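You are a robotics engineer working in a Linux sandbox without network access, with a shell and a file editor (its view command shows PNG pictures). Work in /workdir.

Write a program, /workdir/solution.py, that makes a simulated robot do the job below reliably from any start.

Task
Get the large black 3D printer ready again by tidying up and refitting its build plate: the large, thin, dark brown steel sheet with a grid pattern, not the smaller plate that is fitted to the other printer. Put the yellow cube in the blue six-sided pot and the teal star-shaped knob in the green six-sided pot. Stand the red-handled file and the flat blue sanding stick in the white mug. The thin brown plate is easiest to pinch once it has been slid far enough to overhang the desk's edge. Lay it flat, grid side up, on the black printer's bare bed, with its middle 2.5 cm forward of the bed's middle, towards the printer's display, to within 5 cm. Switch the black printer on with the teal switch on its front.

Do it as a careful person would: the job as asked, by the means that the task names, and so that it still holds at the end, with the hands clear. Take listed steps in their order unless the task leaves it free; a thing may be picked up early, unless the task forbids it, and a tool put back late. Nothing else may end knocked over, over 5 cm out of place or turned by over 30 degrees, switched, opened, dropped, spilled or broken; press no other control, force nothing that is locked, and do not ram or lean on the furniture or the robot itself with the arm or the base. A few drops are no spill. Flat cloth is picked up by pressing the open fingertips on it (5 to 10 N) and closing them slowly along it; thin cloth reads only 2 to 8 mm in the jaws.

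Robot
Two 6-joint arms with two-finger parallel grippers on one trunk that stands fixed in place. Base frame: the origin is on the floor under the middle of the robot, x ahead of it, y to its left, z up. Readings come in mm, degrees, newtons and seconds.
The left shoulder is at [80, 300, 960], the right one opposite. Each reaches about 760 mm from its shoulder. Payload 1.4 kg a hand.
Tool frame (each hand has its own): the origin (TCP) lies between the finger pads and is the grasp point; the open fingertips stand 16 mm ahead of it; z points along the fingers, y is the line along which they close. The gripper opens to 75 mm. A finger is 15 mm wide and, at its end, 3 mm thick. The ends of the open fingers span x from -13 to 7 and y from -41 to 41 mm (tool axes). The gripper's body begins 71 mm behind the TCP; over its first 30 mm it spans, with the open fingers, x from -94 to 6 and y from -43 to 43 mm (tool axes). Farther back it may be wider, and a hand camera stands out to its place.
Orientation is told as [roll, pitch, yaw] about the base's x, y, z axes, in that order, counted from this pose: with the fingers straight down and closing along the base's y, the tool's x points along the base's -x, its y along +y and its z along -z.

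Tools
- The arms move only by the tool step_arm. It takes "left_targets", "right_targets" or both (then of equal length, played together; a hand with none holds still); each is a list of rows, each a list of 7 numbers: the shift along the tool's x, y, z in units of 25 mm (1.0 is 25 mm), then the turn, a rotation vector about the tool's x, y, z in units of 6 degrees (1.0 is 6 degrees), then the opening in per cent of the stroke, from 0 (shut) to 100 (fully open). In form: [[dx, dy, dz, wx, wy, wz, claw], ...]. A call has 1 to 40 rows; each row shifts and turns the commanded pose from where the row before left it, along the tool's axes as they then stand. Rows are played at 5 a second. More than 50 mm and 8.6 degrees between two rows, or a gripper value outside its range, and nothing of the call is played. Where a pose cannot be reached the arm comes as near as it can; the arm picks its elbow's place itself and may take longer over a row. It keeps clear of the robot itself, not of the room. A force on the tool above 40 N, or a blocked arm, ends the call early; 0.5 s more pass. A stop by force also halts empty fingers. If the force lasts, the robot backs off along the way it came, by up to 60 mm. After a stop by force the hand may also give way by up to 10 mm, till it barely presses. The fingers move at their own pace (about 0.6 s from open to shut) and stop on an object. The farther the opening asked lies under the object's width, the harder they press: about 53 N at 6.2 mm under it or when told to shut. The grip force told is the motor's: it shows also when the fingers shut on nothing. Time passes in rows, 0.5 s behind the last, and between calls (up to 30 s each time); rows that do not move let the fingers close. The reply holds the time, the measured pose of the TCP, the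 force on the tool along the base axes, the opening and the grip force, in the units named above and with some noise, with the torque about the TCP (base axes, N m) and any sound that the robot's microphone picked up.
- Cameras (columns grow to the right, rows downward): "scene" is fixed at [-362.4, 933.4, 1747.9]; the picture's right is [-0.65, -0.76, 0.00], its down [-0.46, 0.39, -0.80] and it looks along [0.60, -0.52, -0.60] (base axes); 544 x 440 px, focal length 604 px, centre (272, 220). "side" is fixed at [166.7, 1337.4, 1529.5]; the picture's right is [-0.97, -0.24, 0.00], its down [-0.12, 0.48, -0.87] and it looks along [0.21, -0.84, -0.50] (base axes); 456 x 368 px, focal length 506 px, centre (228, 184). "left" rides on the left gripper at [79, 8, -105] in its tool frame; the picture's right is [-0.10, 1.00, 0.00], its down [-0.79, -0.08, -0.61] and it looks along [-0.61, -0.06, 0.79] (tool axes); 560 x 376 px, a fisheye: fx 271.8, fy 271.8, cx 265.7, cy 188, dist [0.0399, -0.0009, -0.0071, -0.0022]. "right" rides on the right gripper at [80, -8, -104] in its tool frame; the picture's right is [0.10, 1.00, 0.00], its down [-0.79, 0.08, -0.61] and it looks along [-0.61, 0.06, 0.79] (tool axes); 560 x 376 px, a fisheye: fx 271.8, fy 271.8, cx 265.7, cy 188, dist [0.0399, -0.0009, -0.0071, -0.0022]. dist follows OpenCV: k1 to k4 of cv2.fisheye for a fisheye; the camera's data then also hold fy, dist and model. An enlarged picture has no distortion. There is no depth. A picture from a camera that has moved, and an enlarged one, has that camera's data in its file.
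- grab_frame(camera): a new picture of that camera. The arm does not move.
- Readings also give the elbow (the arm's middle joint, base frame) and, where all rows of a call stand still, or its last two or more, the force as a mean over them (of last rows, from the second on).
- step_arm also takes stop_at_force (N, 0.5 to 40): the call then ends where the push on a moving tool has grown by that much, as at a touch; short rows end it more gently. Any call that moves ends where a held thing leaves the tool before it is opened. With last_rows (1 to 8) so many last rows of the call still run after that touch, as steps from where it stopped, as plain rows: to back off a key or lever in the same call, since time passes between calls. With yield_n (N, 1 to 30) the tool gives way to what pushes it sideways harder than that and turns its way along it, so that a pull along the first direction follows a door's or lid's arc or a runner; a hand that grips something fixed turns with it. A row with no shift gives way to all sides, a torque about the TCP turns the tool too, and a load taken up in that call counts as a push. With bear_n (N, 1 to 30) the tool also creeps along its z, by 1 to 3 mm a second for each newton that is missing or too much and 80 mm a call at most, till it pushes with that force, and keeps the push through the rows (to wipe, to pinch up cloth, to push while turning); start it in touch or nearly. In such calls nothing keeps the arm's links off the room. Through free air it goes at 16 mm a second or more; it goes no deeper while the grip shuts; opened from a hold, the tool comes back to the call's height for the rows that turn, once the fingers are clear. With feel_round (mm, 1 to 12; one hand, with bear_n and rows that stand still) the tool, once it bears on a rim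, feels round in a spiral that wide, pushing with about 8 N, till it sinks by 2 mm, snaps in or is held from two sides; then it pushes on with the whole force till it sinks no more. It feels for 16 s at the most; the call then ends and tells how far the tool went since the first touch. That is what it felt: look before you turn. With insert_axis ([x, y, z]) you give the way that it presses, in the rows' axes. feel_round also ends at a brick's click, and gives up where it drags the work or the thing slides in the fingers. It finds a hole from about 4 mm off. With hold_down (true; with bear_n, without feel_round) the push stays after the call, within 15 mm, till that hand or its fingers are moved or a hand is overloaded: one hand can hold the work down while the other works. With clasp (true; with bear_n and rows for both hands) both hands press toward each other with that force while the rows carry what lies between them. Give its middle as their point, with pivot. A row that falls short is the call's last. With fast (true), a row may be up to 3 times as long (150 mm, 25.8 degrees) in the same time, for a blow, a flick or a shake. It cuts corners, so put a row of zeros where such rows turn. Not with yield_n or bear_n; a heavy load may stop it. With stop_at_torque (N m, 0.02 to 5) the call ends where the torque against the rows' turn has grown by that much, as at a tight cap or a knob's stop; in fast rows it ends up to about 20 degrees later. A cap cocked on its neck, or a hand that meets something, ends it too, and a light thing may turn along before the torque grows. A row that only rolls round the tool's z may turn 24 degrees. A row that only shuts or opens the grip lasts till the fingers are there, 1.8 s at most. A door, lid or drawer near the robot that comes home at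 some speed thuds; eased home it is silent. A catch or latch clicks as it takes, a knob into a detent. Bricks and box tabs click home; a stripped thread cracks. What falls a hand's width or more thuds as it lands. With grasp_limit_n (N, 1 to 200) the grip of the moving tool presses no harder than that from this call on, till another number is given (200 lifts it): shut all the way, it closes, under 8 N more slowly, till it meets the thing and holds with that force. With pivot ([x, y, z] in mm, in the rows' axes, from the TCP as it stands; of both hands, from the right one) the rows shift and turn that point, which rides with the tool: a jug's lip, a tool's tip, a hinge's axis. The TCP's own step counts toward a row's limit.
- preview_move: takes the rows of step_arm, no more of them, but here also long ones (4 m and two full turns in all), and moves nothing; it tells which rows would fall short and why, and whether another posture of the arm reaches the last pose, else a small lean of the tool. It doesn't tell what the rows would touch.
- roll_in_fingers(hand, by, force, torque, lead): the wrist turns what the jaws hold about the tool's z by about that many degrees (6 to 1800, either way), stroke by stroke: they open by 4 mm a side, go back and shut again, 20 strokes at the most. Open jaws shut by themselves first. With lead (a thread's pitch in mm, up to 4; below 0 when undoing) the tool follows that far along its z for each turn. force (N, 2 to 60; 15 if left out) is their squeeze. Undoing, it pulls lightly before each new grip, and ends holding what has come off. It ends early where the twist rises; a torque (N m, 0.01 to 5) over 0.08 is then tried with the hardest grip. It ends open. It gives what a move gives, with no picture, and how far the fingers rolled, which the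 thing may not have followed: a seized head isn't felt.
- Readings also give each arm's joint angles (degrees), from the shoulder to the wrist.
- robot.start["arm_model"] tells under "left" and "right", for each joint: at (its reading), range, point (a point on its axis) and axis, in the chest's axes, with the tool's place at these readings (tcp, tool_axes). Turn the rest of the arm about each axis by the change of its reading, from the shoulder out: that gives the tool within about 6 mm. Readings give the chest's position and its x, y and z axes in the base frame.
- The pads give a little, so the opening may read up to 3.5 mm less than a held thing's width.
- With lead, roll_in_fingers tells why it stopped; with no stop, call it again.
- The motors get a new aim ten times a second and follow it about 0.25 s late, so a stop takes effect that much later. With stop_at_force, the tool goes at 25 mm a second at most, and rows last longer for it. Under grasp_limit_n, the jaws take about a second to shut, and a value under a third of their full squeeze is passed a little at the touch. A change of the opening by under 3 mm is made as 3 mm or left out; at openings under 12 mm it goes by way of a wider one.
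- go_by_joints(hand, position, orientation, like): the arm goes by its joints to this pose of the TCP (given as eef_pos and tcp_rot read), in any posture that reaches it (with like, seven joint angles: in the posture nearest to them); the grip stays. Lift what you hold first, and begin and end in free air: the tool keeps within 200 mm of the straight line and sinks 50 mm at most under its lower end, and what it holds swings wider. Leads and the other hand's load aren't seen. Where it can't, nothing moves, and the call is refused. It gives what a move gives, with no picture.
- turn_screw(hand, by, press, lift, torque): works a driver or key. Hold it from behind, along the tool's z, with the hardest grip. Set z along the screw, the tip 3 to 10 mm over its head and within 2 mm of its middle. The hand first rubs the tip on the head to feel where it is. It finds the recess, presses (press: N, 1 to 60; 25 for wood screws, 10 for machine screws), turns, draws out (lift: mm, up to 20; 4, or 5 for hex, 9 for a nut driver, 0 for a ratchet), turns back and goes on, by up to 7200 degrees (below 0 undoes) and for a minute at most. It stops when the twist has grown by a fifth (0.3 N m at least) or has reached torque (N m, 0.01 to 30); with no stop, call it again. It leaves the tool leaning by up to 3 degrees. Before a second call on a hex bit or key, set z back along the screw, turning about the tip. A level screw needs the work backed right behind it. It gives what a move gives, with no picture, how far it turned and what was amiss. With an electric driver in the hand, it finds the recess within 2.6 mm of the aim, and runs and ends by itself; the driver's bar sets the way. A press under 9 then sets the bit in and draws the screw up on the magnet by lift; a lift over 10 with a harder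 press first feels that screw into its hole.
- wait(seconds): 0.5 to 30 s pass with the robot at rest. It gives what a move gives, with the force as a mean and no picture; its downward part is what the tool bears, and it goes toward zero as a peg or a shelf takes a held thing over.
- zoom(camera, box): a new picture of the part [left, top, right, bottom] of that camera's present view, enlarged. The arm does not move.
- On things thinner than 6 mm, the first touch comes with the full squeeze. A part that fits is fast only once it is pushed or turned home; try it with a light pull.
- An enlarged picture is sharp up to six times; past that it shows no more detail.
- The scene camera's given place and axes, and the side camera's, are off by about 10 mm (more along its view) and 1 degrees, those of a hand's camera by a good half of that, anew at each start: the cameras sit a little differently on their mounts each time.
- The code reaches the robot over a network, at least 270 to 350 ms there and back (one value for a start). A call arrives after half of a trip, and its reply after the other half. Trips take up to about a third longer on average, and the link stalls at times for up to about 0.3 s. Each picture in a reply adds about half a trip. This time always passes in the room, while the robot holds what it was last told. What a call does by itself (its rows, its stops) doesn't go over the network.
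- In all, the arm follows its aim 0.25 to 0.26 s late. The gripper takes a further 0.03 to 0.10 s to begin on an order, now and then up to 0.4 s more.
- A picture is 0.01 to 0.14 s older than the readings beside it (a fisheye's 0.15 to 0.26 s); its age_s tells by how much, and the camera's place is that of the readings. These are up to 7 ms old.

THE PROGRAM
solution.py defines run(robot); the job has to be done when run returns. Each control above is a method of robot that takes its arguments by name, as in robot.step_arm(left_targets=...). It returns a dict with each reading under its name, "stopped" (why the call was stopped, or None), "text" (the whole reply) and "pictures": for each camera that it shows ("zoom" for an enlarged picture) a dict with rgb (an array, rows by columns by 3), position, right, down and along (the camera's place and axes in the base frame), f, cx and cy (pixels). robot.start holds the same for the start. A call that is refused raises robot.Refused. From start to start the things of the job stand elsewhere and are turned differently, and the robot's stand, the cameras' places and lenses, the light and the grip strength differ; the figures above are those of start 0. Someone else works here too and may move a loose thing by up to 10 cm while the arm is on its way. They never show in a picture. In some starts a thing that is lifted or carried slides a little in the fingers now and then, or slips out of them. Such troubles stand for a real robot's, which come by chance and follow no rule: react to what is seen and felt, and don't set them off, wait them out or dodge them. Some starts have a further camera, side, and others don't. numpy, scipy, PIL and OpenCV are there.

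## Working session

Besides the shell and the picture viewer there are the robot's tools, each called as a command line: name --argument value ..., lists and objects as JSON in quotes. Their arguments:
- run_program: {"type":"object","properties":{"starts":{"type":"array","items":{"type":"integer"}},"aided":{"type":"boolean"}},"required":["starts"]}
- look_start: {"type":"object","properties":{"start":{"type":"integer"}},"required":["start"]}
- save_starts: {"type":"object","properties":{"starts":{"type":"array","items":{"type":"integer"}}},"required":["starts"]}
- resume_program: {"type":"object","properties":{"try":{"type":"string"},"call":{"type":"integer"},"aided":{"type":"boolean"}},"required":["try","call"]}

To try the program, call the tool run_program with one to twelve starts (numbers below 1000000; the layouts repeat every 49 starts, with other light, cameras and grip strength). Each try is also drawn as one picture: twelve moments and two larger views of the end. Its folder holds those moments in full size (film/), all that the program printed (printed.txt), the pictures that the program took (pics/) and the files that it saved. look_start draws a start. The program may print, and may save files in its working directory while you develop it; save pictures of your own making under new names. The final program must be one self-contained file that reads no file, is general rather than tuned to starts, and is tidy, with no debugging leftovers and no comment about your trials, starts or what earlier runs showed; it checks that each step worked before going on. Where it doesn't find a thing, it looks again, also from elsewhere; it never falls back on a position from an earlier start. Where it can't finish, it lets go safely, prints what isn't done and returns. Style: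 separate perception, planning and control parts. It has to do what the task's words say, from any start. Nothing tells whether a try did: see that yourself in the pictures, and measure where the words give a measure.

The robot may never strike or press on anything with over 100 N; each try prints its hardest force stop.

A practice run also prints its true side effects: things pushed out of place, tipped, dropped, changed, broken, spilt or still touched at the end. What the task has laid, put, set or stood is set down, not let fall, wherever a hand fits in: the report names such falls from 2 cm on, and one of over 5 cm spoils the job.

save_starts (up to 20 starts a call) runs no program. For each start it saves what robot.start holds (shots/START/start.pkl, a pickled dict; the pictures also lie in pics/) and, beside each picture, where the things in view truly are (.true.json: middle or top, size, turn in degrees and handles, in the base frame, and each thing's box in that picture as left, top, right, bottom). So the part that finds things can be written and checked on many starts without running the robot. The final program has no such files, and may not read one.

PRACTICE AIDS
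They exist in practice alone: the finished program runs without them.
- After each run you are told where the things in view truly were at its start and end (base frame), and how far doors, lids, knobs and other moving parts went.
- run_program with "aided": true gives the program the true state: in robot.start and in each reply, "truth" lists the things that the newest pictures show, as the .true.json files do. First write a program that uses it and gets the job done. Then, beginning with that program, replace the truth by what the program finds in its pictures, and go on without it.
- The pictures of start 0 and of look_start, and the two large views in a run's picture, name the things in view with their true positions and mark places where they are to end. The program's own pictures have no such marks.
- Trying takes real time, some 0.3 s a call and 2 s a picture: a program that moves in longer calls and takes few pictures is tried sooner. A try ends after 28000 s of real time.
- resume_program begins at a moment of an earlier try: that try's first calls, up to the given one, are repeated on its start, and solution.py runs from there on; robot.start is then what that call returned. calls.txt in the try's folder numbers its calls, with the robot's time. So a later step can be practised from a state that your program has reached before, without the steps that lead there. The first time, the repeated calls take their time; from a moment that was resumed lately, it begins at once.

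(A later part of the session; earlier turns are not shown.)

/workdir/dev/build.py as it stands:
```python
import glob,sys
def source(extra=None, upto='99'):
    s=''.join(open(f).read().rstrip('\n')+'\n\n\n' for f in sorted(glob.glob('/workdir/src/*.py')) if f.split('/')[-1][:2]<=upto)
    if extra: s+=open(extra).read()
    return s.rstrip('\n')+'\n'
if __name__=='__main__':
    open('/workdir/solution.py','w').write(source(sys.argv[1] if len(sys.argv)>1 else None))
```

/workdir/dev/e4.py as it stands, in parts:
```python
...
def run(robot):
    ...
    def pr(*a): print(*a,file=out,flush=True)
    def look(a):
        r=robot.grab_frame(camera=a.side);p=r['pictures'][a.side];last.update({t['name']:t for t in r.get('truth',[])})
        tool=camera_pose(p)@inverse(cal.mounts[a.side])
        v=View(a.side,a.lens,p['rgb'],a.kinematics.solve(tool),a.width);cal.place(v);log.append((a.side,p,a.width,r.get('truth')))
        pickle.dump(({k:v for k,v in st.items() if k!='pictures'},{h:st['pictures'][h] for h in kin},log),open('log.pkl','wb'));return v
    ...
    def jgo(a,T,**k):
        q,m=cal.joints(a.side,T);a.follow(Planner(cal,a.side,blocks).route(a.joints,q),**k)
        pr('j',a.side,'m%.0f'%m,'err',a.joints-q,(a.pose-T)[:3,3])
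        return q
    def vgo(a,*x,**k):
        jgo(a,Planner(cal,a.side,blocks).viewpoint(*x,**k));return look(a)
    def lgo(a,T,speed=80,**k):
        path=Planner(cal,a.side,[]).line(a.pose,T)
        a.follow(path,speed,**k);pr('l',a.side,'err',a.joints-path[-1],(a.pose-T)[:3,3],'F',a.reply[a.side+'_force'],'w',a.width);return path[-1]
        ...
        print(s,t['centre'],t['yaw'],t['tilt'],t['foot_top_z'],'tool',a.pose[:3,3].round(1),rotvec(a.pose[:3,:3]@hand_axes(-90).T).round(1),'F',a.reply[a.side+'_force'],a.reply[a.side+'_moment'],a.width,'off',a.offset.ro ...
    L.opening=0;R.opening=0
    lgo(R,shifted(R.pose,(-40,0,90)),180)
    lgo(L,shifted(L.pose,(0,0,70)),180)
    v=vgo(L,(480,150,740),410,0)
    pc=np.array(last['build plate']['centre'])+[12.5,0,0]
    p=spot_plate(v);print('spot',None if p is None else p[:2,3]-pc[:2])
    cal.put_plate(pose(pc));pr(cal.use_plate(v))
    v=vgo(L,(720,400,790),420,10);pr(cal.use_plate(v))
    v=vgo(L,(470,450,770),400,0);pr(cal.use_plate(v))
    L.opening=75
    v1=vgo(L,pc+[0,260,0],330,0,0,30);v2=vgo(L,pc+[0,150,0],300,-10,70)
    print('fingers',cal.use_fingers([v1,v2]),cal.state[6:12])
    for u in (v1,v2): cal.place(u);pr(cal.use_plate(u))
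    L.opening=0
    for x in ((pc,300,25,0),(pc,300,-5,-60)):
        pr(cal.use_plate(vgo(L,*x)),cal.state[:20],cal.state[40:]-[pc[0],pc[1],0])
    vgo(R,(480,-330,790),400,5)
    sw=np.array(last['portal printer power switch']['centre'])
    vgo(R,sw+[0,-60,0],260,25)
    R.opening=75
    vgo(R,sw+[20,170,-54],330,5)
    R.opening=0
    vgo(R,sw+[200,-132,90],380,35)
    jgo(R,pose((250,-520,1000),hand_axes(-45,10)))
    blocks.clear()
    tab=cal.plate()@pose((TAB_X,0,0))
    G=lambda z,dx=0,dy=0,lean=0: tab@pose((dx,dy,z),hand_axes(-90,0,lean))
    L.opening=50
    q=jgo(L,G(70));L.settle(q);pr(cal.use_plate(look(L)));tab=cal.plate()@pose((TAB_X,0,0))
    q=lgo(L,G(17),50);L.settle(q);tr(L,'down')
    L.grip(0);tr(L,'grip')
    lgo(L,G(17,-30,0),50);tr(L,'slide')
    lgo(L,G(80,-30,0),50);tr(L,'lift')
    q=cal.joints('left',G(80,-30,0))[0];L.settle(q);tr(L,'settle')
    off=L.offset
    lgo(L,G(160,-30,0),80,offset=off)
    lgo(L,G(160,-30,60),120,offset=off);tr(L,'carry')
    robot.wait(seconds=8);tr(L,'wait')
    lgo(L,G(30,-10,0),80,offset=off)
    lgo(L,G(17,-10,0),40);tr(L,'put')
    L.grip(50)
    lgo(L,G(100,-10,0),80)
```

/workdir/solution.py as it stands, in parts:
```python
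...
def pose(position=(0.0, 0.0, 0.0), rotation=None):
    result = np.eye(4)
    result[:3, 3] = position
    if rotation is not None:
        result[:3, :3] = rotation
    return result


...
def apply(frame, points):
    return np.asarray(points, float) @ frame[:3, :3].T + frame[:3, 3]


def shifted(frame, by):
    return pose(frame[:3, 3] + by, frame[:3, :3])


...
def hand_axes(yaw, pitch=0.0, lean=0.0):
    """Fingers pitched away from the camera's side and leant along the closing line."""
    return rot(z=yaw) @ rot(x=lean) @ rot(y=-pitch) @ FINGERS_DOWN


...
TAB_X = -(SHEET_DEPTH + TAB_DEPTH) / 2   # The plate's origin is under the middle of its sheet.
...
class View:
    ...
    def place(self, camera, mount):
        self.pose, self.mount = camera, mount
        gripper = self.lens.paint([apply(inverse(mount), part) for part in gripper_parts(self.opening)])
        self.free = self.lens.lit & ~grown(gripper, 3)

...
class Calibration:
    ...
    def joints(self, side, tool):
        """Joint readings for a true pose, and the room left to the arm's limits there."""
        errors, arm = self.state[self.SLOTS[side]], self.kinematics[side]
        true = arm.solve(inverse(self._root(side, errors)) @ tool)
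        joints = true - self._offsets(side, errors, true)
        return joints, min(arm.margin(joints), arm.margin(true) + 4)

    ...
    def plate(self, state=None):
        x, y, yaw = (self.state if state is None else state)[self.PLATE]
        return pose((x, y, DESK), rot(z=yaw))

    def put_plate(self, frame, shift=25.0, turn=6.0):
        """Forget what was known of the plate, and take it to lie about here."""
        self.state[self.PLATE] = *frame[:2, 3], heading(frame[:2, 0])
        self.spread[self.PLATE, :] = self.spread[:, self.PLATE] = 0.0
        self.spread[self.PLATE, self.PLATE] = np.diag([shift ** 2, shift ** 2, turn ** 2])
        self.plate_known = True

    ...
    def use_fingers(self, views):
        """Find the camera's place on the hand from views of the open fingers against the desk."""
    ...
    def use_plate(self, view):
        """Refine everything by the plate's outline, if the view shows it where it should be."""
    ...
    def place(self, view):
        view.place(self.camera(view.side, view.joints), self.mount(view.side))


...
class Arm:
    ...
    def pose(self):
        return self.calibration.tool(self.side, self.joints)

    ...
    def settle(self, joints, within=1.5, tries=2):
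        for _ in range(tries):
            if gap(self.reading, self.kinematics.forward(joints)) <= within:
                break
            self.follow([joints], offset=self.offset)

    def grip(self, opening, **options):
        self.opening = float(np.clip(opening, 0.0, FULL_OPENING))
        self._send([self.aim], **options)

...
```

run_program --starts '[0,3,5,44]' --aided true

```text
start 0: the program ran to its end; ended at 89 s after 58 calls; force stops 0; side effects: none; picture: runs/008_start0/film.png
truly, at the start (base frame, mm): test cube middle [505.0, 253.0, 754.0], turned -90.0 degrees; printed plant pot middle [388.0, 392.0, 768.0], turned -175.0 degrees; printed star knob middle [505.0, 183.0, 753.0], turned -90.0 degrees; printed plant pot middle [485.0, 533.0, 768.0], turned -100.0 degrees; hand file middle [385.0, 198.0, 747.0], turned -90.0 degrees; mug middle [690.0, 475.0, 787.0], turned -96.0 degrees; sanding stick middle [440.0, 203.0, 745.0], turned -90.0 degrees; build plate middle [438.0, 173.0, 746.0], turned -90.0 degrees; portal printer bed compartment top [678.0, -290.0, 885.0], turned -90.0 degrees; portal printer power switch middle [405.0, -158.0, 794.0], slid to 0.0 (shut 0.0, open 14.0); portal printer print button middle [411.0, -345.0, 796.0], slid to -0.0 (shut 0.0, open 3.0); portal printer heat button middle [411.0, -385.0, 796.0], slid to -0.0 (shut 0.0, open 3.0); portal printer level button middle [411.0, -425.0, 796.0], slid to -0.0 (shut 0.0, open 3.0); portal printer bed middle [690.0, -290.0, 875.0], slid to -70.0 (shut -70.0, open 90.0); middle desk unit top drawer middle [528.0, 232.0, 627.0], slid to 0.0 (shut 0.0, open 400.0); filament spool middle [475.0, -668.0, 858.0], turned -172.0 degrees
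truly, at the end (base frame, mm): test cube middle [496.0, 255.0, 754.0], turned -90.0 degrees; printed plant pot middle [388.0, 392.0, 768.0], turned -175.0 degrees; printed star knob middle [495.0, 185.0, 753.0], turned -90.0 degrees; printed plant pot middle [485.0, 533.0, 768.0], turned -100.0 degrees; hand file middle [375.0, 199.0, 747.0], turned -89.0 degrees; mug middle [690.0, 475.0, 787.0], turned -96.0 degrees; sanding stick middle [430.0, 204.0, 745.0], turned -90.0 degrees; build plate middle [428.0, 175.0, 746.0], turned -90.0 degrees; portal printer bed compartment top [678.0, -290.0, 885.0], turned -90.0 degrees; portal printer level button middle [411.0, -425.0, 796.0], slid to -0.0 (shut 0.0, open 3.0); portal printer heat button middle [411.0, -385.0, 796.0], slid to -0.0 (shut 0.0, open 3.0); filament spool middle [475.0, -668.0, 858.0], turned -172.0 degrees; middle desk unit top drawer middle [528.0, 232.0, 627.0], slid to 0.0 (shut 0.0, open 400.0); portal printer print button middle [411.0, -345.0, 796.0], slid to -0.0 (shut 0.0, open 3.0); spool stand middle [475.0, -668.0, 760.0], turned -82.0 degrees; middle desk unit fourth drawer middle [528.0, 232.0, 525.0], slid to 0.0 (shut 0.0, open 400.0)
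truly, parts that move: portal printer power switch slides from 0 (shut) to 14 (open) mm: 0 at the start, 0 to 0 on the way, 0 at the end; portal printer print button slides from 0 (shut) to 3 (open) mm: -0 at the start, -0 to -0 on the way, -0 at the end; portal printer heat button slides from 0 (shut) to 3 (open) mm: -0 at the start, -0 to -0 on the way, -0 at the end; portal printer level button slides from 0 (shut) to 3 (open) mm: -0 at the start, -0 to -0 on the way, -0 at the end; portal printer bed slides from -70 (shut) to 90 (open) mm: -70 at the start, -70 to -70 on the way, -70 at the end; middle desk unit top drawer slides from 0 (shut) to 400 (open) mm: 0 at the start, 0 to 0 on the way, 0 at the end; portal printer gantry slides from 0 (shut) to 250 (open) mm: 250 at the start, 250 to 250 on the way, 250 at the end; portal printer print head slides from -135 (shut) to 135 (open) mm: 130 at the start, 130 to 130 on the way, 130 at the end
spot [  74.5 -423. ]
fingers True [ 0.58 -0.14 -0.11  0.22  0.27  0.6 ]
down [438.0, 173.0, 746.0] -90.0 0 [740.0, 752.0] tool [318.4 172.  758.5] [ 0.  -0.  -0.3] F [-2.0, 1.6, 8.3] [-0.12, -0.19, -0.01] 49.8 off [ 0.   1.  -0.1 -1.  -0.   0.3]
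grip [440.0, 173.0, 746.0] -90.0 0 [740.0, 752.0] tool [320.6 171.4 758.5] [ 0.  -0.5 -0.5] F [-1.6, 2.3, 8.0] [-0.22, 0.03, 0.03] 24.6 off [ 0.1  0.9 -0.  -0.7 -0.3  0.2]
slide [415.0, 171.0, 747.0] -91.0 1 [740.0, 755.0] tool [295.1 170.7 758.6] [-0.1 -1.2 -1.2] F [5.1, -2.3, -0.5] [0.09, 0.3, -0.1] 24.6 off [-0.1  0.1  0.4  0.5 -0.6 -0.8]
lift [394.0, 175.0, 792.0] -90.0 4 [776.0, 808.0] tool [276.8 173.3 812.9] [-0.3  3.1 -0.3] F [-0.4, 0.0, -6.3] [0.02, 0.37, -0.02] 24.6 off [ 0.1 -0.9 -0.8 -0.6  2.1  0.1]
settle [406.0, 173.0, 805.0] -90.0 1 [796.0, 813.0] tool [287.8 172.1 819.7] [-0.1  0.  -0.5] F [4.2, -1.0, -5.6] [-0.06, 0.46, -0.07] 24.6 off [-0.  -1.  -0.8 -0.8  2.5 -0.2]
carry [407.0, 232.0, 886.0] -90.0 1 [878.0, 895.0] tool [289.1 232.5 900.3] [ 0.4 -0.2 -0.3] F [2.9, -2.8, -3.4] [-0.1, 0.39, 0.06] 24.6 off [ 0.2 -0.9 -0.9 -0.9  2.   0.1]
wait [406.0, 232.0, 886.0] -90.0 1 [877.0, 895.0] tool [289.1 232.5 900.3] [ 0.4 -0.2 -0.3] F [2.9, -2.8, -3.4] [-0.1, 0.39, 0.06] 24.6 off [ 0.2 -0.9 -0.9 -0.9  2.   0.1]
put [428.0, 175.0, 746.0] -90.0 0 [740.0, 752.0] tool [309.3 172.2 758.7] [-0.1 -0.2 -0.1] F [-0.5, 0.8, 5.1] [-0.23, 0.04, 0.04] 24.6 off [-0.1  0.4 -0.1 -0.1 -0.   0.2]

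start 3: the program ran to its end; ended at 96 s after 59 calls; force stops 0; side effects: none; picture: runs/008_start3/film.png
truly, at the start (base frame, mm): test cube middle [555.0, 149.0, 754.0], turned -90.0 degrees; printed plant pot middle [408.0, 331.0, 768.0], turned -54.0 degrees; printed star knob middle [555.0, 79.0, 753.0], turned -90.0 degrees; printed plant pot middle [525.0, 426.0, 768.0], turned -151.0 degrees; hand file middle [435.0, 94.0, 747.0], turned -90.0 degrees; mug middle [705.0, 314.0, 787.0], turned 152.0 degrees; sanding stick middle [490.0, 99.0, 745.0], turned -90.0 degrees; build plate middle [488.0, 69.0, 746.0], turned -90.0 degrees; portal printer bed compartment top [728.0, -490.0, 885.0], turned -90.0 degrees; portal printer power switch middle [455.0, -358.0, 794.0], slid to 0.0 (shut 0.0, open 14.0); portal printer print button middle [461.0, -545.0, 796.0], slid to -0.0 (shut 0.0, open 3.0); portal printer heat button middle [461.0, -585.0, 796.0], slid to -0.0 (shut 0.0, open 3.0); left desk unit top drawer middle [578.0, 400.0, 627.0], slid to 0.0 (shut 0.0, open 400.0); portal printer level button middle [461.0, -625.0, 796.0], slid to -0.0 (shut 0.0, open 3.0); portal printer bed middle [740.0, -490.0, 875.0], slid to -70.0 (shut -70.0, open 90.0); middle desk unit top drawer middle [578.0, 32.0, 627.0], slid to 0.0 (shut 0.0, open 400.0)
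truly, at the end (base frame, mm): test cube middle [544.0, 152.0, 754.0], turned -90.0 degrees; printed plant pot middle [408.0, 331.0, 768.0], turned -54.0 degrees; printed star knob middle [544.0, 82.0, 753.0], turned -90.0 degrees; printed plant pot middle [525.0, 426.0, 768.0], turned -151.0 degrees; hand file middle [424.0, 96.0, 747.0], turned -90.0 degrees; mug middle [705.0, 314.0, 787.0], turned 152.0 degrees; sanding stick middle [480.0, 101.0, 745.0], turned -90.0 degrees; build plate middle [477.0, 71.0, 746.0], turned -90.0 degrees; portal printer bed compartment top [728.0, -490.0, 885.0], turned -90.0 degrees; portal printer power switch middle [455.0, -358.0, 794.0], slid to 0.0 (shut 0.0, open 14.0); portal printer print button middle [461.0, -545.0, 796.0], slid to -0.0 (shut 0.0, open 3.0); portal printer heat button middle [461.0, -585.0, 796.0], slid to -0.0 (shut 0.0, open 3.0); middle desk unit top drawer middle [578.0, 32.0, 627.0], slid to 0.0 (shut 0.0, open 400.0); portal printer level button middle [461.0, -625.0, 796.0], slid to -0.0 (shut 0.0, open 3.0); middle desk unit fourth drawer middle [578.0, 32.0, 525.0], slid to 0.0 (shut 0.0, open 400.0)
truly, parts that move: portal printer power switch slides from 0 (shut) to 14 (open) mm: 0 at the start, 0 to 0 on the way, 0 at the end; portal printer print button slides from 0 (shut) to 3 (open) mm: -0 at the start, -0 to -0 on the way, -0 at the end; portal printer heat button slides from 0 (shut) to 3 (open) mm: -0 at the start, -0 to -0 on the way, -0 at the end; left desk unit top drawer slides from 0 (shut) to 400 (open) mm: 0 at the start, 0 to 0 on the way, 0 at the end; portal printer level button slides from 0 (shut) to 3 (open) mm: -0 at the start, -0 to -0 on the way, -0 at the end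; portal printer bed slides from -70 (shut) to 90 (open) mm: -70 at the start, -70 to -70 on the way, -70 at the end; middle desk unit top drawer slides from 0 (shut) to 400 (open) mm: 0 at the start, 0 to 0 on the way, 0 at the end; left desk unit fourth drawer slides from 0 (shut) to 400 (open) mm: 0 at the start, 0 to 0 on the way, 0 at the end
spot [-35.5  -4. ]
fingers True [ 1.55 -1.08  9.07  0.04  0.05  0.1 ]
down [488.0, 69.0, 746.0] -90.0 0 [740.0, 752.0] tool [369.7  72.5 758. ] [0.  0.1 0.9] F [-1.4, 0.7, 4.6] [-0.05, -0.15, -0.04] 49.6 off [-0.   0.3  0.3 -1.2 -0.   0.1]
grip [489.0, 70.0, 746.0] -90.0 0 [740.0, 752.0] tool [373.1  71.  758. ] [-0.3 -0.8  1.1] F [1.4, -1.1, 3.6] [0.2, 0.3, 0.0] 24.8 off [-0.1  0.4  0.3 -0.4 -0.4  0.3]
slide [463.0, 70.0, 746.0] -90.0 0 [740.0, 752.0] tool [345.8  71.5 758.1] [-0.3 -0.9  0.5] F [4.9, -1.2, -0.2] [-0.14, 0.2, -0.06] 24.8 off [-0.4  0.   0.3  0.5 -0.4 -0.5]
lift [444.0, 72.0, 787.0] -90.0 4 [770.0, 804.0] tool [328.5  73.6 809.2] [-0.   3.4  0.8] F [0.1, 0.6, -4.8] [-0.04, 0.37, -0.02] 24.8 off [-0.  -1.3 -0.8 -0.4  2.4  0.1]
settle [456.0, 69.0, 804.0] -90.0 1 [795.0, 814.0] tool [339.6  70.9 819.8] [-0.   0.1  0.4] F [-0.3, 1.9, -7.0] [-0.08, 0.45, 0.0] 24.8 off [ 0.1 -1.3 -0.7 -0.5  2.5 -0.1]
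carry [454.0, 130.0, 885.0] -90.0 2 [873.0, 897.0] tool [338.  133.8 900.6] [0.5 0.4 0.6] F [3.4, -2.8, -2.8] [-0.07, 0.45, 0.01] 24.8 off [ 0.  -1.4 -0.6 -1.2  2.3 -0.2]
wait [454.0, 131.0, 885.0] -90.0 2 [873.0, 897.0] tool [338.  133.8 900.6] [0.5 0.4 0.6] F [3.4, -2.8, -2.8] [-0.07, 0.45, 0.01] 24.8 off [ 0.  -1.4 -0.6 -1.2  2.3 -0.2]
put [476.0, 71.0, 746.0] -90.0 0 [740.0, 752.0] tool [359.8  71.4 758.2] [-0.3 -0.1  1. ] F [-0.4, 1.2, 2.9] [-0.09, 0.02, 0.02] 24.8 off [ 0.   0.3 -0.2  0.2  0.1  0.4]

start 5: the program ran to its end; ended at 91 s after 58 calls; force stops 0; side effects: none; picture: runs/008_start5/film.png
truly, at the start (base frame, mm): test cube middle [555.0, 351.0, 754.0], turned -90.0 degrees; printed plant pot middle [436.0, 563.0, 768.0], turned 44.0 degrees; printed star knob middle [555.0, 281.0, 753.0], turned -90.0 degrees; printed plant pot middle [551.0, 481.0, 768.0], turned -156.0 degrees; hand file middle [435.0, 296.0, 747.0], turned -90.0 degrees; mug middle [711.0, 385.0, 787.0], turned 41.0 degrees; sanding stick middle [490.0, 301.0, 745.0], turned -90.0 degrees; build plate middle [488.0, 271.0, 746.0], turned -90.0 degrees; portal printer bed compartment top [728.0, -290.0, 885.0], turned -90.0 degrees; portal printer power switch middle [455.0, -158.0, 794.0], slid to 0.0 (shut 0.0, open 14.0); portal printer print button middle [461.0, -345.0, 796.0], slid to -0.0 (shut 0.0, open 3.0); portal printer heat button middle [461.0, -385.0, 796.0], slid to -0.0 (shut 0.0, open 3.0); portal printer level button middle [461.0, -425.0, 796.0], slid to -0.0 (shut 0.0, open 3.0); portal printer bed middle [740.0, -290.0, 875.0], slid to -70.0 (shut -70.0, open 90.0); desk light power switch middle [371.0, 893.0, 694.0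], slid to 14.0 (shut 0.0, open 14.0); filament spool middle [525.0, -668.0, 858.0], turned -172.0 degrees
truly, at the end (base frame, mm): test cube middle [547.0, 349.0, 754.0], turned -91.0 degrees; printed plant pot middle [436.0, 563.0, 768.0], turned 44.0 degrees; printed star knob middle [546.0, 279.0, 753.0], turned -90.0 degrees; printed plant pot middle [551.0, 481.0, 768.0], turned -156.0 degrees; hand file middle [426.0, 295.0, 747.0], turned -91.0 degrees; mug middle [711.0, 385.0, 787.0], turned 41.0 degrees; sanding stick middle [482.0, 299.0, 745.0], turned -90.0 degrees; build plate middle [479.0, 269.0, 746.0], turned -90.0 degrees; portal printer bed compartment top [728.0, -290.0, 885.0], turned -90.0 degrees; portal printer power switch middle [455.0, -158.0, 794.0], slid to 0.0 (shut 0.0, open 14.0); middle desk unit top drawer middle [578.0, 232.0, 627.0], slid to 0.0 (shut 0.0, open 400.0); portal printer level button middle [461.0, -425.0, 796.0], slid to -0.0 (shut 0.0, open 3.0); portal printer heat button middle [461.0, -385.0, 796.0], slid to -0.0 (shut 0.0, open 3.0); filament spool middle [525.0, -668.0, 858.0], turned -172.0 degrees; portal printer print button middle [461.0, -345.0, 796.0], slid to -0.0 (shut 0.0, open 3.0); spool stand front roller middle [471.0, -676.0, 762.0], turned to 0.4 degrees (shut 0.0, open 360.0)
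truly, parts that move: portal printer power switch slides from 0 (shut) to 14 (open) mm: 0 at the start, 0 to 0 on the way, 0 at the end; portal printer print button slides from 0 (shut) to 3 (open) mm: -0 at the start, -0 to -0 on the way, -0 at the end; portal printer heat button slides from 0 (shut) to 3 (open) mm: -0 at the start, -0 to -0 on the way, -0 at the end; portal printer level button slides from 0 (shut) to 3 (open) mm: -0 at the start, -0 to -0 on the way, -0 at the end; portal printer bed slides from -70 (shut) to 90 (open) mm: -70 at the start, -70 to -70 on the way, -70 at the end; desk light power switch slides from 0 (shut) to 14 (open) mm: 14 at the start, 14 to 14 on the way, 14 at the end; portal printer gantry slides from 0 (shut) to 250 (open) mm: 250 at the start, 250 to 250 on the way, 250 at the end; portal printer print head slides from -135 (shut) to 135 (open) mm: 130 at the start, 130 to 130 on the way, 130 at the end
spot [  29.5 -516. ]
fingers True [-2.39  1.82 12.63  0.27 -0.17 -0.45]
down [488.0, 271.0, 746.0] -90.0 0 [740.0, 752.0] tool [372.7 271.6 758.3] [0.2 0.4 0.2] F [-2.0, 1.3, 5.3] [-0.09, -0.12, -0.06] 50.0 off [ 0.   0.6  0.1 -1.8 -0.2 -0. ]
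grip [489.0, 271.0, 746.0] -90.0 0 [740.0, 752.0] tool [374.7 271.5 758.4] [ 0.1 -0.1  0.1] F [1.5, -0.4, 6.5] [-0.1, 0.34, 0.07] 24.8 off [ 0.1  0.6  0.1 -1.3 -0.3 -0.1]
slide [463.0, 270.0, 747.0] -91.0 1 [739.0, 755.0] tool [348.5 271.3 758. ] [ 0.  -0.9 -0.3] F [6.1, 0.6, -2.3] [0.21, 0.27, -0.09] 24.8 off [ 0.   0.1  0.1  0.6 -0.3 -0.6]
lift [442.0, 270.0, 792.0] -90.0 4 [776.0, 808.0] tool [329.6 270.8 812.4] [-0.5  3.2  0.1] F [-0.6, 0.0, -5.4] [0.03, 0.39, -0.06] 24.8 off [ 0.2 -0.9 -1.1 -1.1  1.2 -0. ]
settle [456.0, 271.0, 806.0] -90.0 1 [798.0, 814.0] tool [343.4 272.8 819.7] [0.1 0.3 0.4] F [3.4, -1.0, -3.9] [-0.04, 0.45, 0.01] 24.8 off [ 0.1 -1.3 -0.6 -1.9  1.5  0.2]
carry [456.0, 328.0, 886.0] -90.0 0 [878.0, 893.0] tool [341.6 330.9 899. ] [0.2 0.1 0.2] F [3.5, -1.3, -4.3] [-0.12, 0.42, 0.04] 24.8 off [ 0.4 -1.  -1.2 -1.7  1.4  0.3]
wait [455.0, 328.0, 885.0] -90.0 1 [878.0, 893.0] tool [341.6 330.9 899. ] [0.2 0.1 0.2] F [3.5, -1.3, -4.3] [-0.12, 0.42, 0.04] 24.8 off [ 0.4 -1.  -1.2 -1.7  1.4  0.3]
put [479.0, 269.0, 746.0] -90.0 0 [740.0, 752.0] tool [365.5 271.8 760.6] [ 0.1 -0.5  0.2] F [0.7, -1.1, 6.7] [-0.12, 0.07, 0.04] 24.6 off [ 0.1  0.7 -0.  -0.3 -0.2 -0.1]

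start 44: the program crashed; ended at 62 s after 41 calls; force stops 0; side effects: none; picture: runs/008_start44/film.png
truly, at the start (base frame, mm): test cube middle [638.0, 210.0, 754.0], turned -90.0 degrees; printed plant pot middle [589.0, 387.0, 768.0], turned 56.0 degrees; printed star knob middle [638.0, 140.0, 753.0], turned -90.0 degrees; printed plant pot middle [710.0, 441.0, 768.0], turned 92.0 degrees; hand file middle [518.0, 155.0, 747.0], turned -90.0 degrees; mug middle [849.0, 283.0, 787.0], turned 16.0 degrees; sanding stick middle [573.0, 160.0, 745.0], turned -90.0 degrees; build plate middle [571.0, 130.0, 746.0], turned -90.0 degrees; portal printer bed compartment top [778.0, -290.0, 885.0], turned -90.0 degrees; portal printer power switch middle [505.0, -158.0, 794.0], slid to 0.0 (shut 0.0, open 14.0); portal printer print button middle [511.0, -345.0, 796.0], slid to -0.0 (shut 0.0, open 3.0); portal printer heat button middle [511.0, -385.0, 796.0], slid to -0.0 (shut 0.0, open 3.0); middle desk unit top drawer middle [628.0, 232.0, 627.0], slid to 0.0 (shut 0.0, open 400.0); portal printer bed middle [790.0, -290.0, 875.0], slid to -70.0 (shut -70.0, open 90.0); filament spool middle [575.0, -668.0, 858.0], turned -172.0 degrees; spool stand front roller middle [521.0, -676.0, 762.0], turned to 0.4 degrees (shut 0.0, open 360.0)
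truly, at the end (base frame, mm): test cube middle [593.0, 217.0, 754.0], turned -90.0 degrees; printed plant pot middle [589.0, 387.0, 768.0], turned 56.0 degrees; printed star knob middle [593.0, 147.0, 753.0], turned -90.0 degrees; printed plant pot middle [710.0, 441.0, 768.0], turned 92.0 degrees; hand file middle [492.0, 161.0, 748.0], turned -91.0 degrees; mug middle [849.0, 283.0, 787.0], turned 16.0 degrees; sanding stick middle [528.0, 166.0, 745.0], turned -90.0 degrees; build plate middle [526.0, 136.0, 746.0], turned -90.0 degrees; portal printer bed compartment top [778.0, -290.0, 885.0], turned -90.0 degrees; portal printer power switch middle [505.0, -158.0, 794.0], slid to 0.0 (shut 0.0, open 14.0); middle desk unit top drawer middle [628.0, 232.0, 627.0], slid to 0.0 (shut 0.0, open 400.0); portal printer level button middle [511.0, -425.0, 796.0], slid to -0.0 (shut 0.0, open 3.0); portal printer heat button middle [511.0, -385.0, 796.0], slid to -0.0 (shut 0.0, open 3.0); portal printer print button middle [511.0, -345.0, 796.0], slid to -0.0 (shut 0.0, open 3.0); middle desk unit fourth drawer middle [628.0, 232.0, 525.0], slid to 0.0 (shut 0.0, open 400.0); filament spool middle [575.0, -668.0, 858.0], turned -172.0 degrees
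truly, parts that move: portal printer power switch slides from 0 (shut) to 14 (open) mm: 0 at the start, 0 to 0 on the way, 0 at the end; portal printer print button slides from 0 (shut) to 3 (open) mm: -0 at the start, -0 to -0 on the way, -0 at the end; portal printer heat button slides from 0 (shut) to 3 (open) mm: -0 at the start, -0 to -0 on the way, -0 at the end; middle desk unit top drawer slides from 0 (shut) to 400 (open) mm: 0 at the start, 0 to 0 on the way, 0 at the end; portal printer bed slides from -70 (shut) to 90 (open) mm: -70 at the start, -70 to -70 on the way, -70 at the end; spool stand front roller turns from 0 (shut) to 360 (open) degrees: 0.4 at the start, 0.4 to 0.4 on the way, 0.4 at the end; portal printer gantry slides from 0 (shut) to 250 (open) mm: 250 at the start, 250 to 250 on the way, 250 at the end; portal printer print head slides from -135 (shut) to 135 (open) mm: 130 at the start, 130 to 130 on the way, 130 at the end
spot [  16.5 -355. ]
fingers True [-5.67 -8.42  1.11  0.32 -0.23  0.24]
down [571.0, 130.0, 746.0] -90.0 0 [740.0, 752.0] tool [468.  130.5 757.3] [-0.2 -0.5  0.1] F [-2.8, 1.2, 2.2] [-0.06, -0.07, 0.0] 50.2 off [ 0.2  0.5 -0.7  0.5  0.1  0.1]
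grip [571.0, 130.0, 746.0] -90.0 0 [740.0, 752.0] tool [468.2 130.5 757.6] [-0.1 -0.5  0.1] F [0.1, 0.3, 0.1] [-0.04, 0.17, -0.04] 24.8 off [ 0.2  0.4 -0.5  0.4 -0.   0.1]
slide [543.0, 131.0, 746.0] -90.0 0 [740.0, 752.0] tool [439.9 132.  757.4] [-0.1 -0.4 -0.3] F [-2.4, 2.1, 0.1] [0.1, 0.18, -0.04] 24.8 off [-0.1  0.1 -0.1  0.3 -0.1 -0.5]
Traceback (most recent call last):
  File "solution.py", line 767, in run
    lgo(L,G(80,-30,0),50);tr(L,'lift')
    ~~~^^^^^^^^^^^^^^^^^^
  File "solution.py", line 730, in lgo
    a.follow(path,speed,**k);pr('l',a.side,'err',a.joints-path[-1],(a.pose-T)[:3,3],'F',a.reply[a.side+'_force'],'w',a.width);return path[-1]
    ~~~~~~~~^^^^^^^^^^^^^^^^
  File "solution.py", line 685, in follow
    self._send(aims, **options)
    ~~~~~~~~~~^^^^^^^^^^^^^^^^^
  File "solution.py", line 665, in _send
    raise Trouble(f"the {self.side} arm was stopped: {reply['stopped']}")
<run_path>.Trouble: the left arm was stopped: stopped in row 8 (left hand): the held thing left the tool; the commanded pose is now the measured one
```

View /workdir/runs/008_start44/film.png

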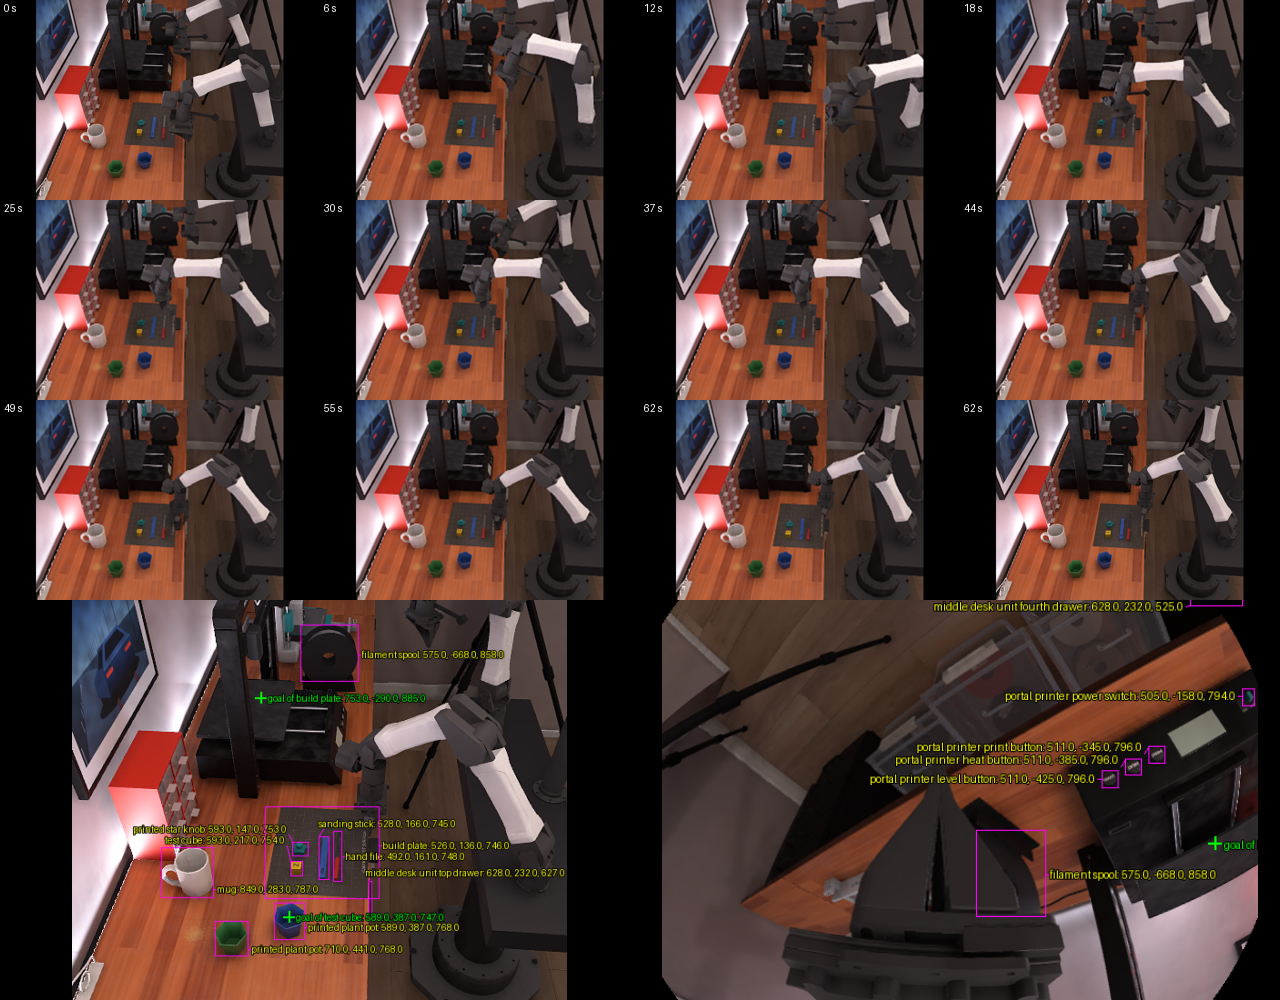

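```bash
cd /workdir; cat runs/008_start44/out.txt | tail -22; ls runs/008_start44/pics | grep png | tr '\n' ' '; ls runs/008_start44/; tail -5 runs/008_start44/calls.txt
```

```text
True
j left m37 err [-0.14 -0.07  0.3   0.02  0.05 -0.38] [-0.91 -1.43 -1.25]
True
j left m12 err [-0.15 -0.23  0.81 -0.66 -0.04  0.01] [ 0.25 -0.94 -2.25]
True
j left m16 err [-0.01 -0.26  0.36 -0.15 -0.25  0.31] [-0.52 -0.69  0.37]
j left m11 err [ 0.09 -0.   -0.37  0.47 -0.02 -0.08] [-0.43  0.72  1.72]
True
True
j left m41 err [-0.    0.2   0.48 -0.33  0.34 -0.01] [-0.6   1.21 -3.61]
True [-0.09 -0.59 -0.16 -5.35  1.06  1.01 -5.72 -8.55  0.91  0.3  -0.14  0.23  0.05  0.07  0.17 -1.26 -0.15  3.51 -0.08 -0.24] [21.83  2.55  0.1 ]
j left m11 err [-0.1   0.08 -0.49  0.02  0.12 -0.01] [ 1.6  -0.89  1.82]
True [-0.09 -0.5  -0.35 -5.27  1.06  0.99 -5.89 -8.53  0.85  0.32 -0.16  0.23  0.05  0.06  0.17 -1.29 -0.13  3.06 -0.06 -0.24] [22.32  2.19  0.1 ]
j right m9 err [ 0.13  0.03 -0.    0.14 -0.03  0.04] [-0.55  0.7  -0.14]
j right m50 err [-0.31 -0.13  0.21  0.06 -0.1  -0.25] [-0.77 -2.81 -0.38]
j right m7 err [-0.02 -1.51  3.33 -1.72  0.37  0.04] [-2.43 -0.5  -1.95]
j right m25 err [-0.08  0.64 -0.28  0.27 -0.01 -0.57] [ 0.83 -1.09 -3.81]
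j right m17 err [-0.21  0.25  0.07  0.01  0.21 -0.4 ] [-0.67 -0.43 -1.47]
j left m25 err [ 0.14 -1.07  0.15 -0.2  -0.24  0.04] [ 2.72 -0.96  7.19]
True
l left err [-0.12 -0.34  0.53 -0.29 -0.18 -0.41] [-1.44 -1.05  0.5 ] F [0.0, 0.5, 3.4] w 50.2
l left err [ 0.09 -0.09  0.07 -0.32  0.06  0.49] [2.   0.08 0.37] F [-2.4, 2.1, 0.1] w 24.8
000_left.png 000_right.png 000_scene.png 000_side.png 005_left.png 007_left.png 010_left.png 012_left.png 015_left.png 017_left.png 020_left.png 022_right.png 025_right.png 027_right.png 030_right.png 036_left.png 041_side.png 042_left.png 045_side.png 046_left.png 048_side.png 049_left.png calls.txt
film
film.png
log.pkl
out.txt
pics
printed.txt
solution.py
37 55.5 s grab_frame
38 57.8 s step_arm
39 58.1 s grab_frame
40 58.6 s grab_frame
41 61.6 s step_arm
```

```bash
cd /workdir && python3 - <<'E'
s=open('dev/e4.py').read()
a=s.index("    v=vgo(L,(720,400,790)"); 
s=s[:a]+'''    v=vgo(L,(720,400,790),420,10);pr(cal.use_plate(v))
    v=vgo(L,(470,450,770),400,0);pr(cal.use_plate(v))
    L.opening=75
    v1=vgo(L,pc+[0,260,0],330,0,0,30);v2=vgo(L,pc+[0,150,0],300,-10,70)
    pr('fingers',cal.use_fingers([v1,v2]),cal.state[6:12])
    for u in (v1,v2): cal.place(u);pr(cal.use_plate(u))
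    L.opening=0
    pr(cal.use_plate(vgo(L,pc,300,-5,-60)))
    vgo(R,(480,-330,790),400,5)
    sw=np.array(last['portal printer power switch']['centre'])
    vgo(R,sw+[0,-60,0],260,25)
    jgo(R,pose((250,-520,1000),hand_axes(-45,10)))
    blocks.clear()
    home=cal.plate()@pose((TAB_X,0,0))
    def tr(a,s=''):
        look(a);t=last['build plate']
        rel=np.array(t['centre'])-apply(a.pose,(0,-125,11))
        return f"{s} tilt {t['tilt']} z {t['foot_top_z']} dz {rel[2]:.1f} M {a.reply['left_moment'][1]} w {a.width} g {a.reply['left_grasp_force']}; "
    for k in range(3):
        L.opening=50
        G=lambda z,dx=0,dy=0,lean=0: tab@pose((dx,dy,z),hand_axes(-90,0,lean))
        tab=cal.plate()@pose((TAB_X,0,0))
        q=jgo(L,G(70));L.settle(q);cal.put_plate(cal.plate(),15,3);pr(cal.use_plate(look(L)));tab=cal.plate()@pose((TAB_X,0,0))
        q=lgo(L,G(14),50);o='F%.0f '%L.reply['left_force'][2]
        L.grip(0)
        tab=home
        try:
            lgo(L,G(40,-10,0),40);L.settle(cal.joints('left',G(40,-10,0))[0],3,1);off=L.offset;o+=tr(L,'low')
            lgo(L,G(100,-10,0),60,offset=off)
            lgo(L,G(100,-10,60),200,offset=off)
            lgo(L,G(50,-10,0),200,offset=off);o+=tr(L,'carried')
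            lgo(L,G(25,0,0),60,offset=off)
            lgo(L,G(17,0,0),40)
        except Trouble as e:
            o+=str(e)[25:70]+' at z %.0f'%L.pose[2,3]+tr(L)
            t=last['build plate']['centre'];cal.put_plate(shifted(cal.plate(),(t[0]+12.5-pc[0],t[1]-pc[1],0)))
        else: cal.put_plate(home@pose((-TAB_X,0,0)))
        print(o)
        L.grip(50)
        lgo(L,shifted(L.pose,(0,0,50)),80)
'''
open('dev/e5.py','w').write(s)
E
python3 dev/build.py dev/e5.py && python3 -c "import ast;ast.parse(open('solution.py').read())"
```

```text
(no output)
```

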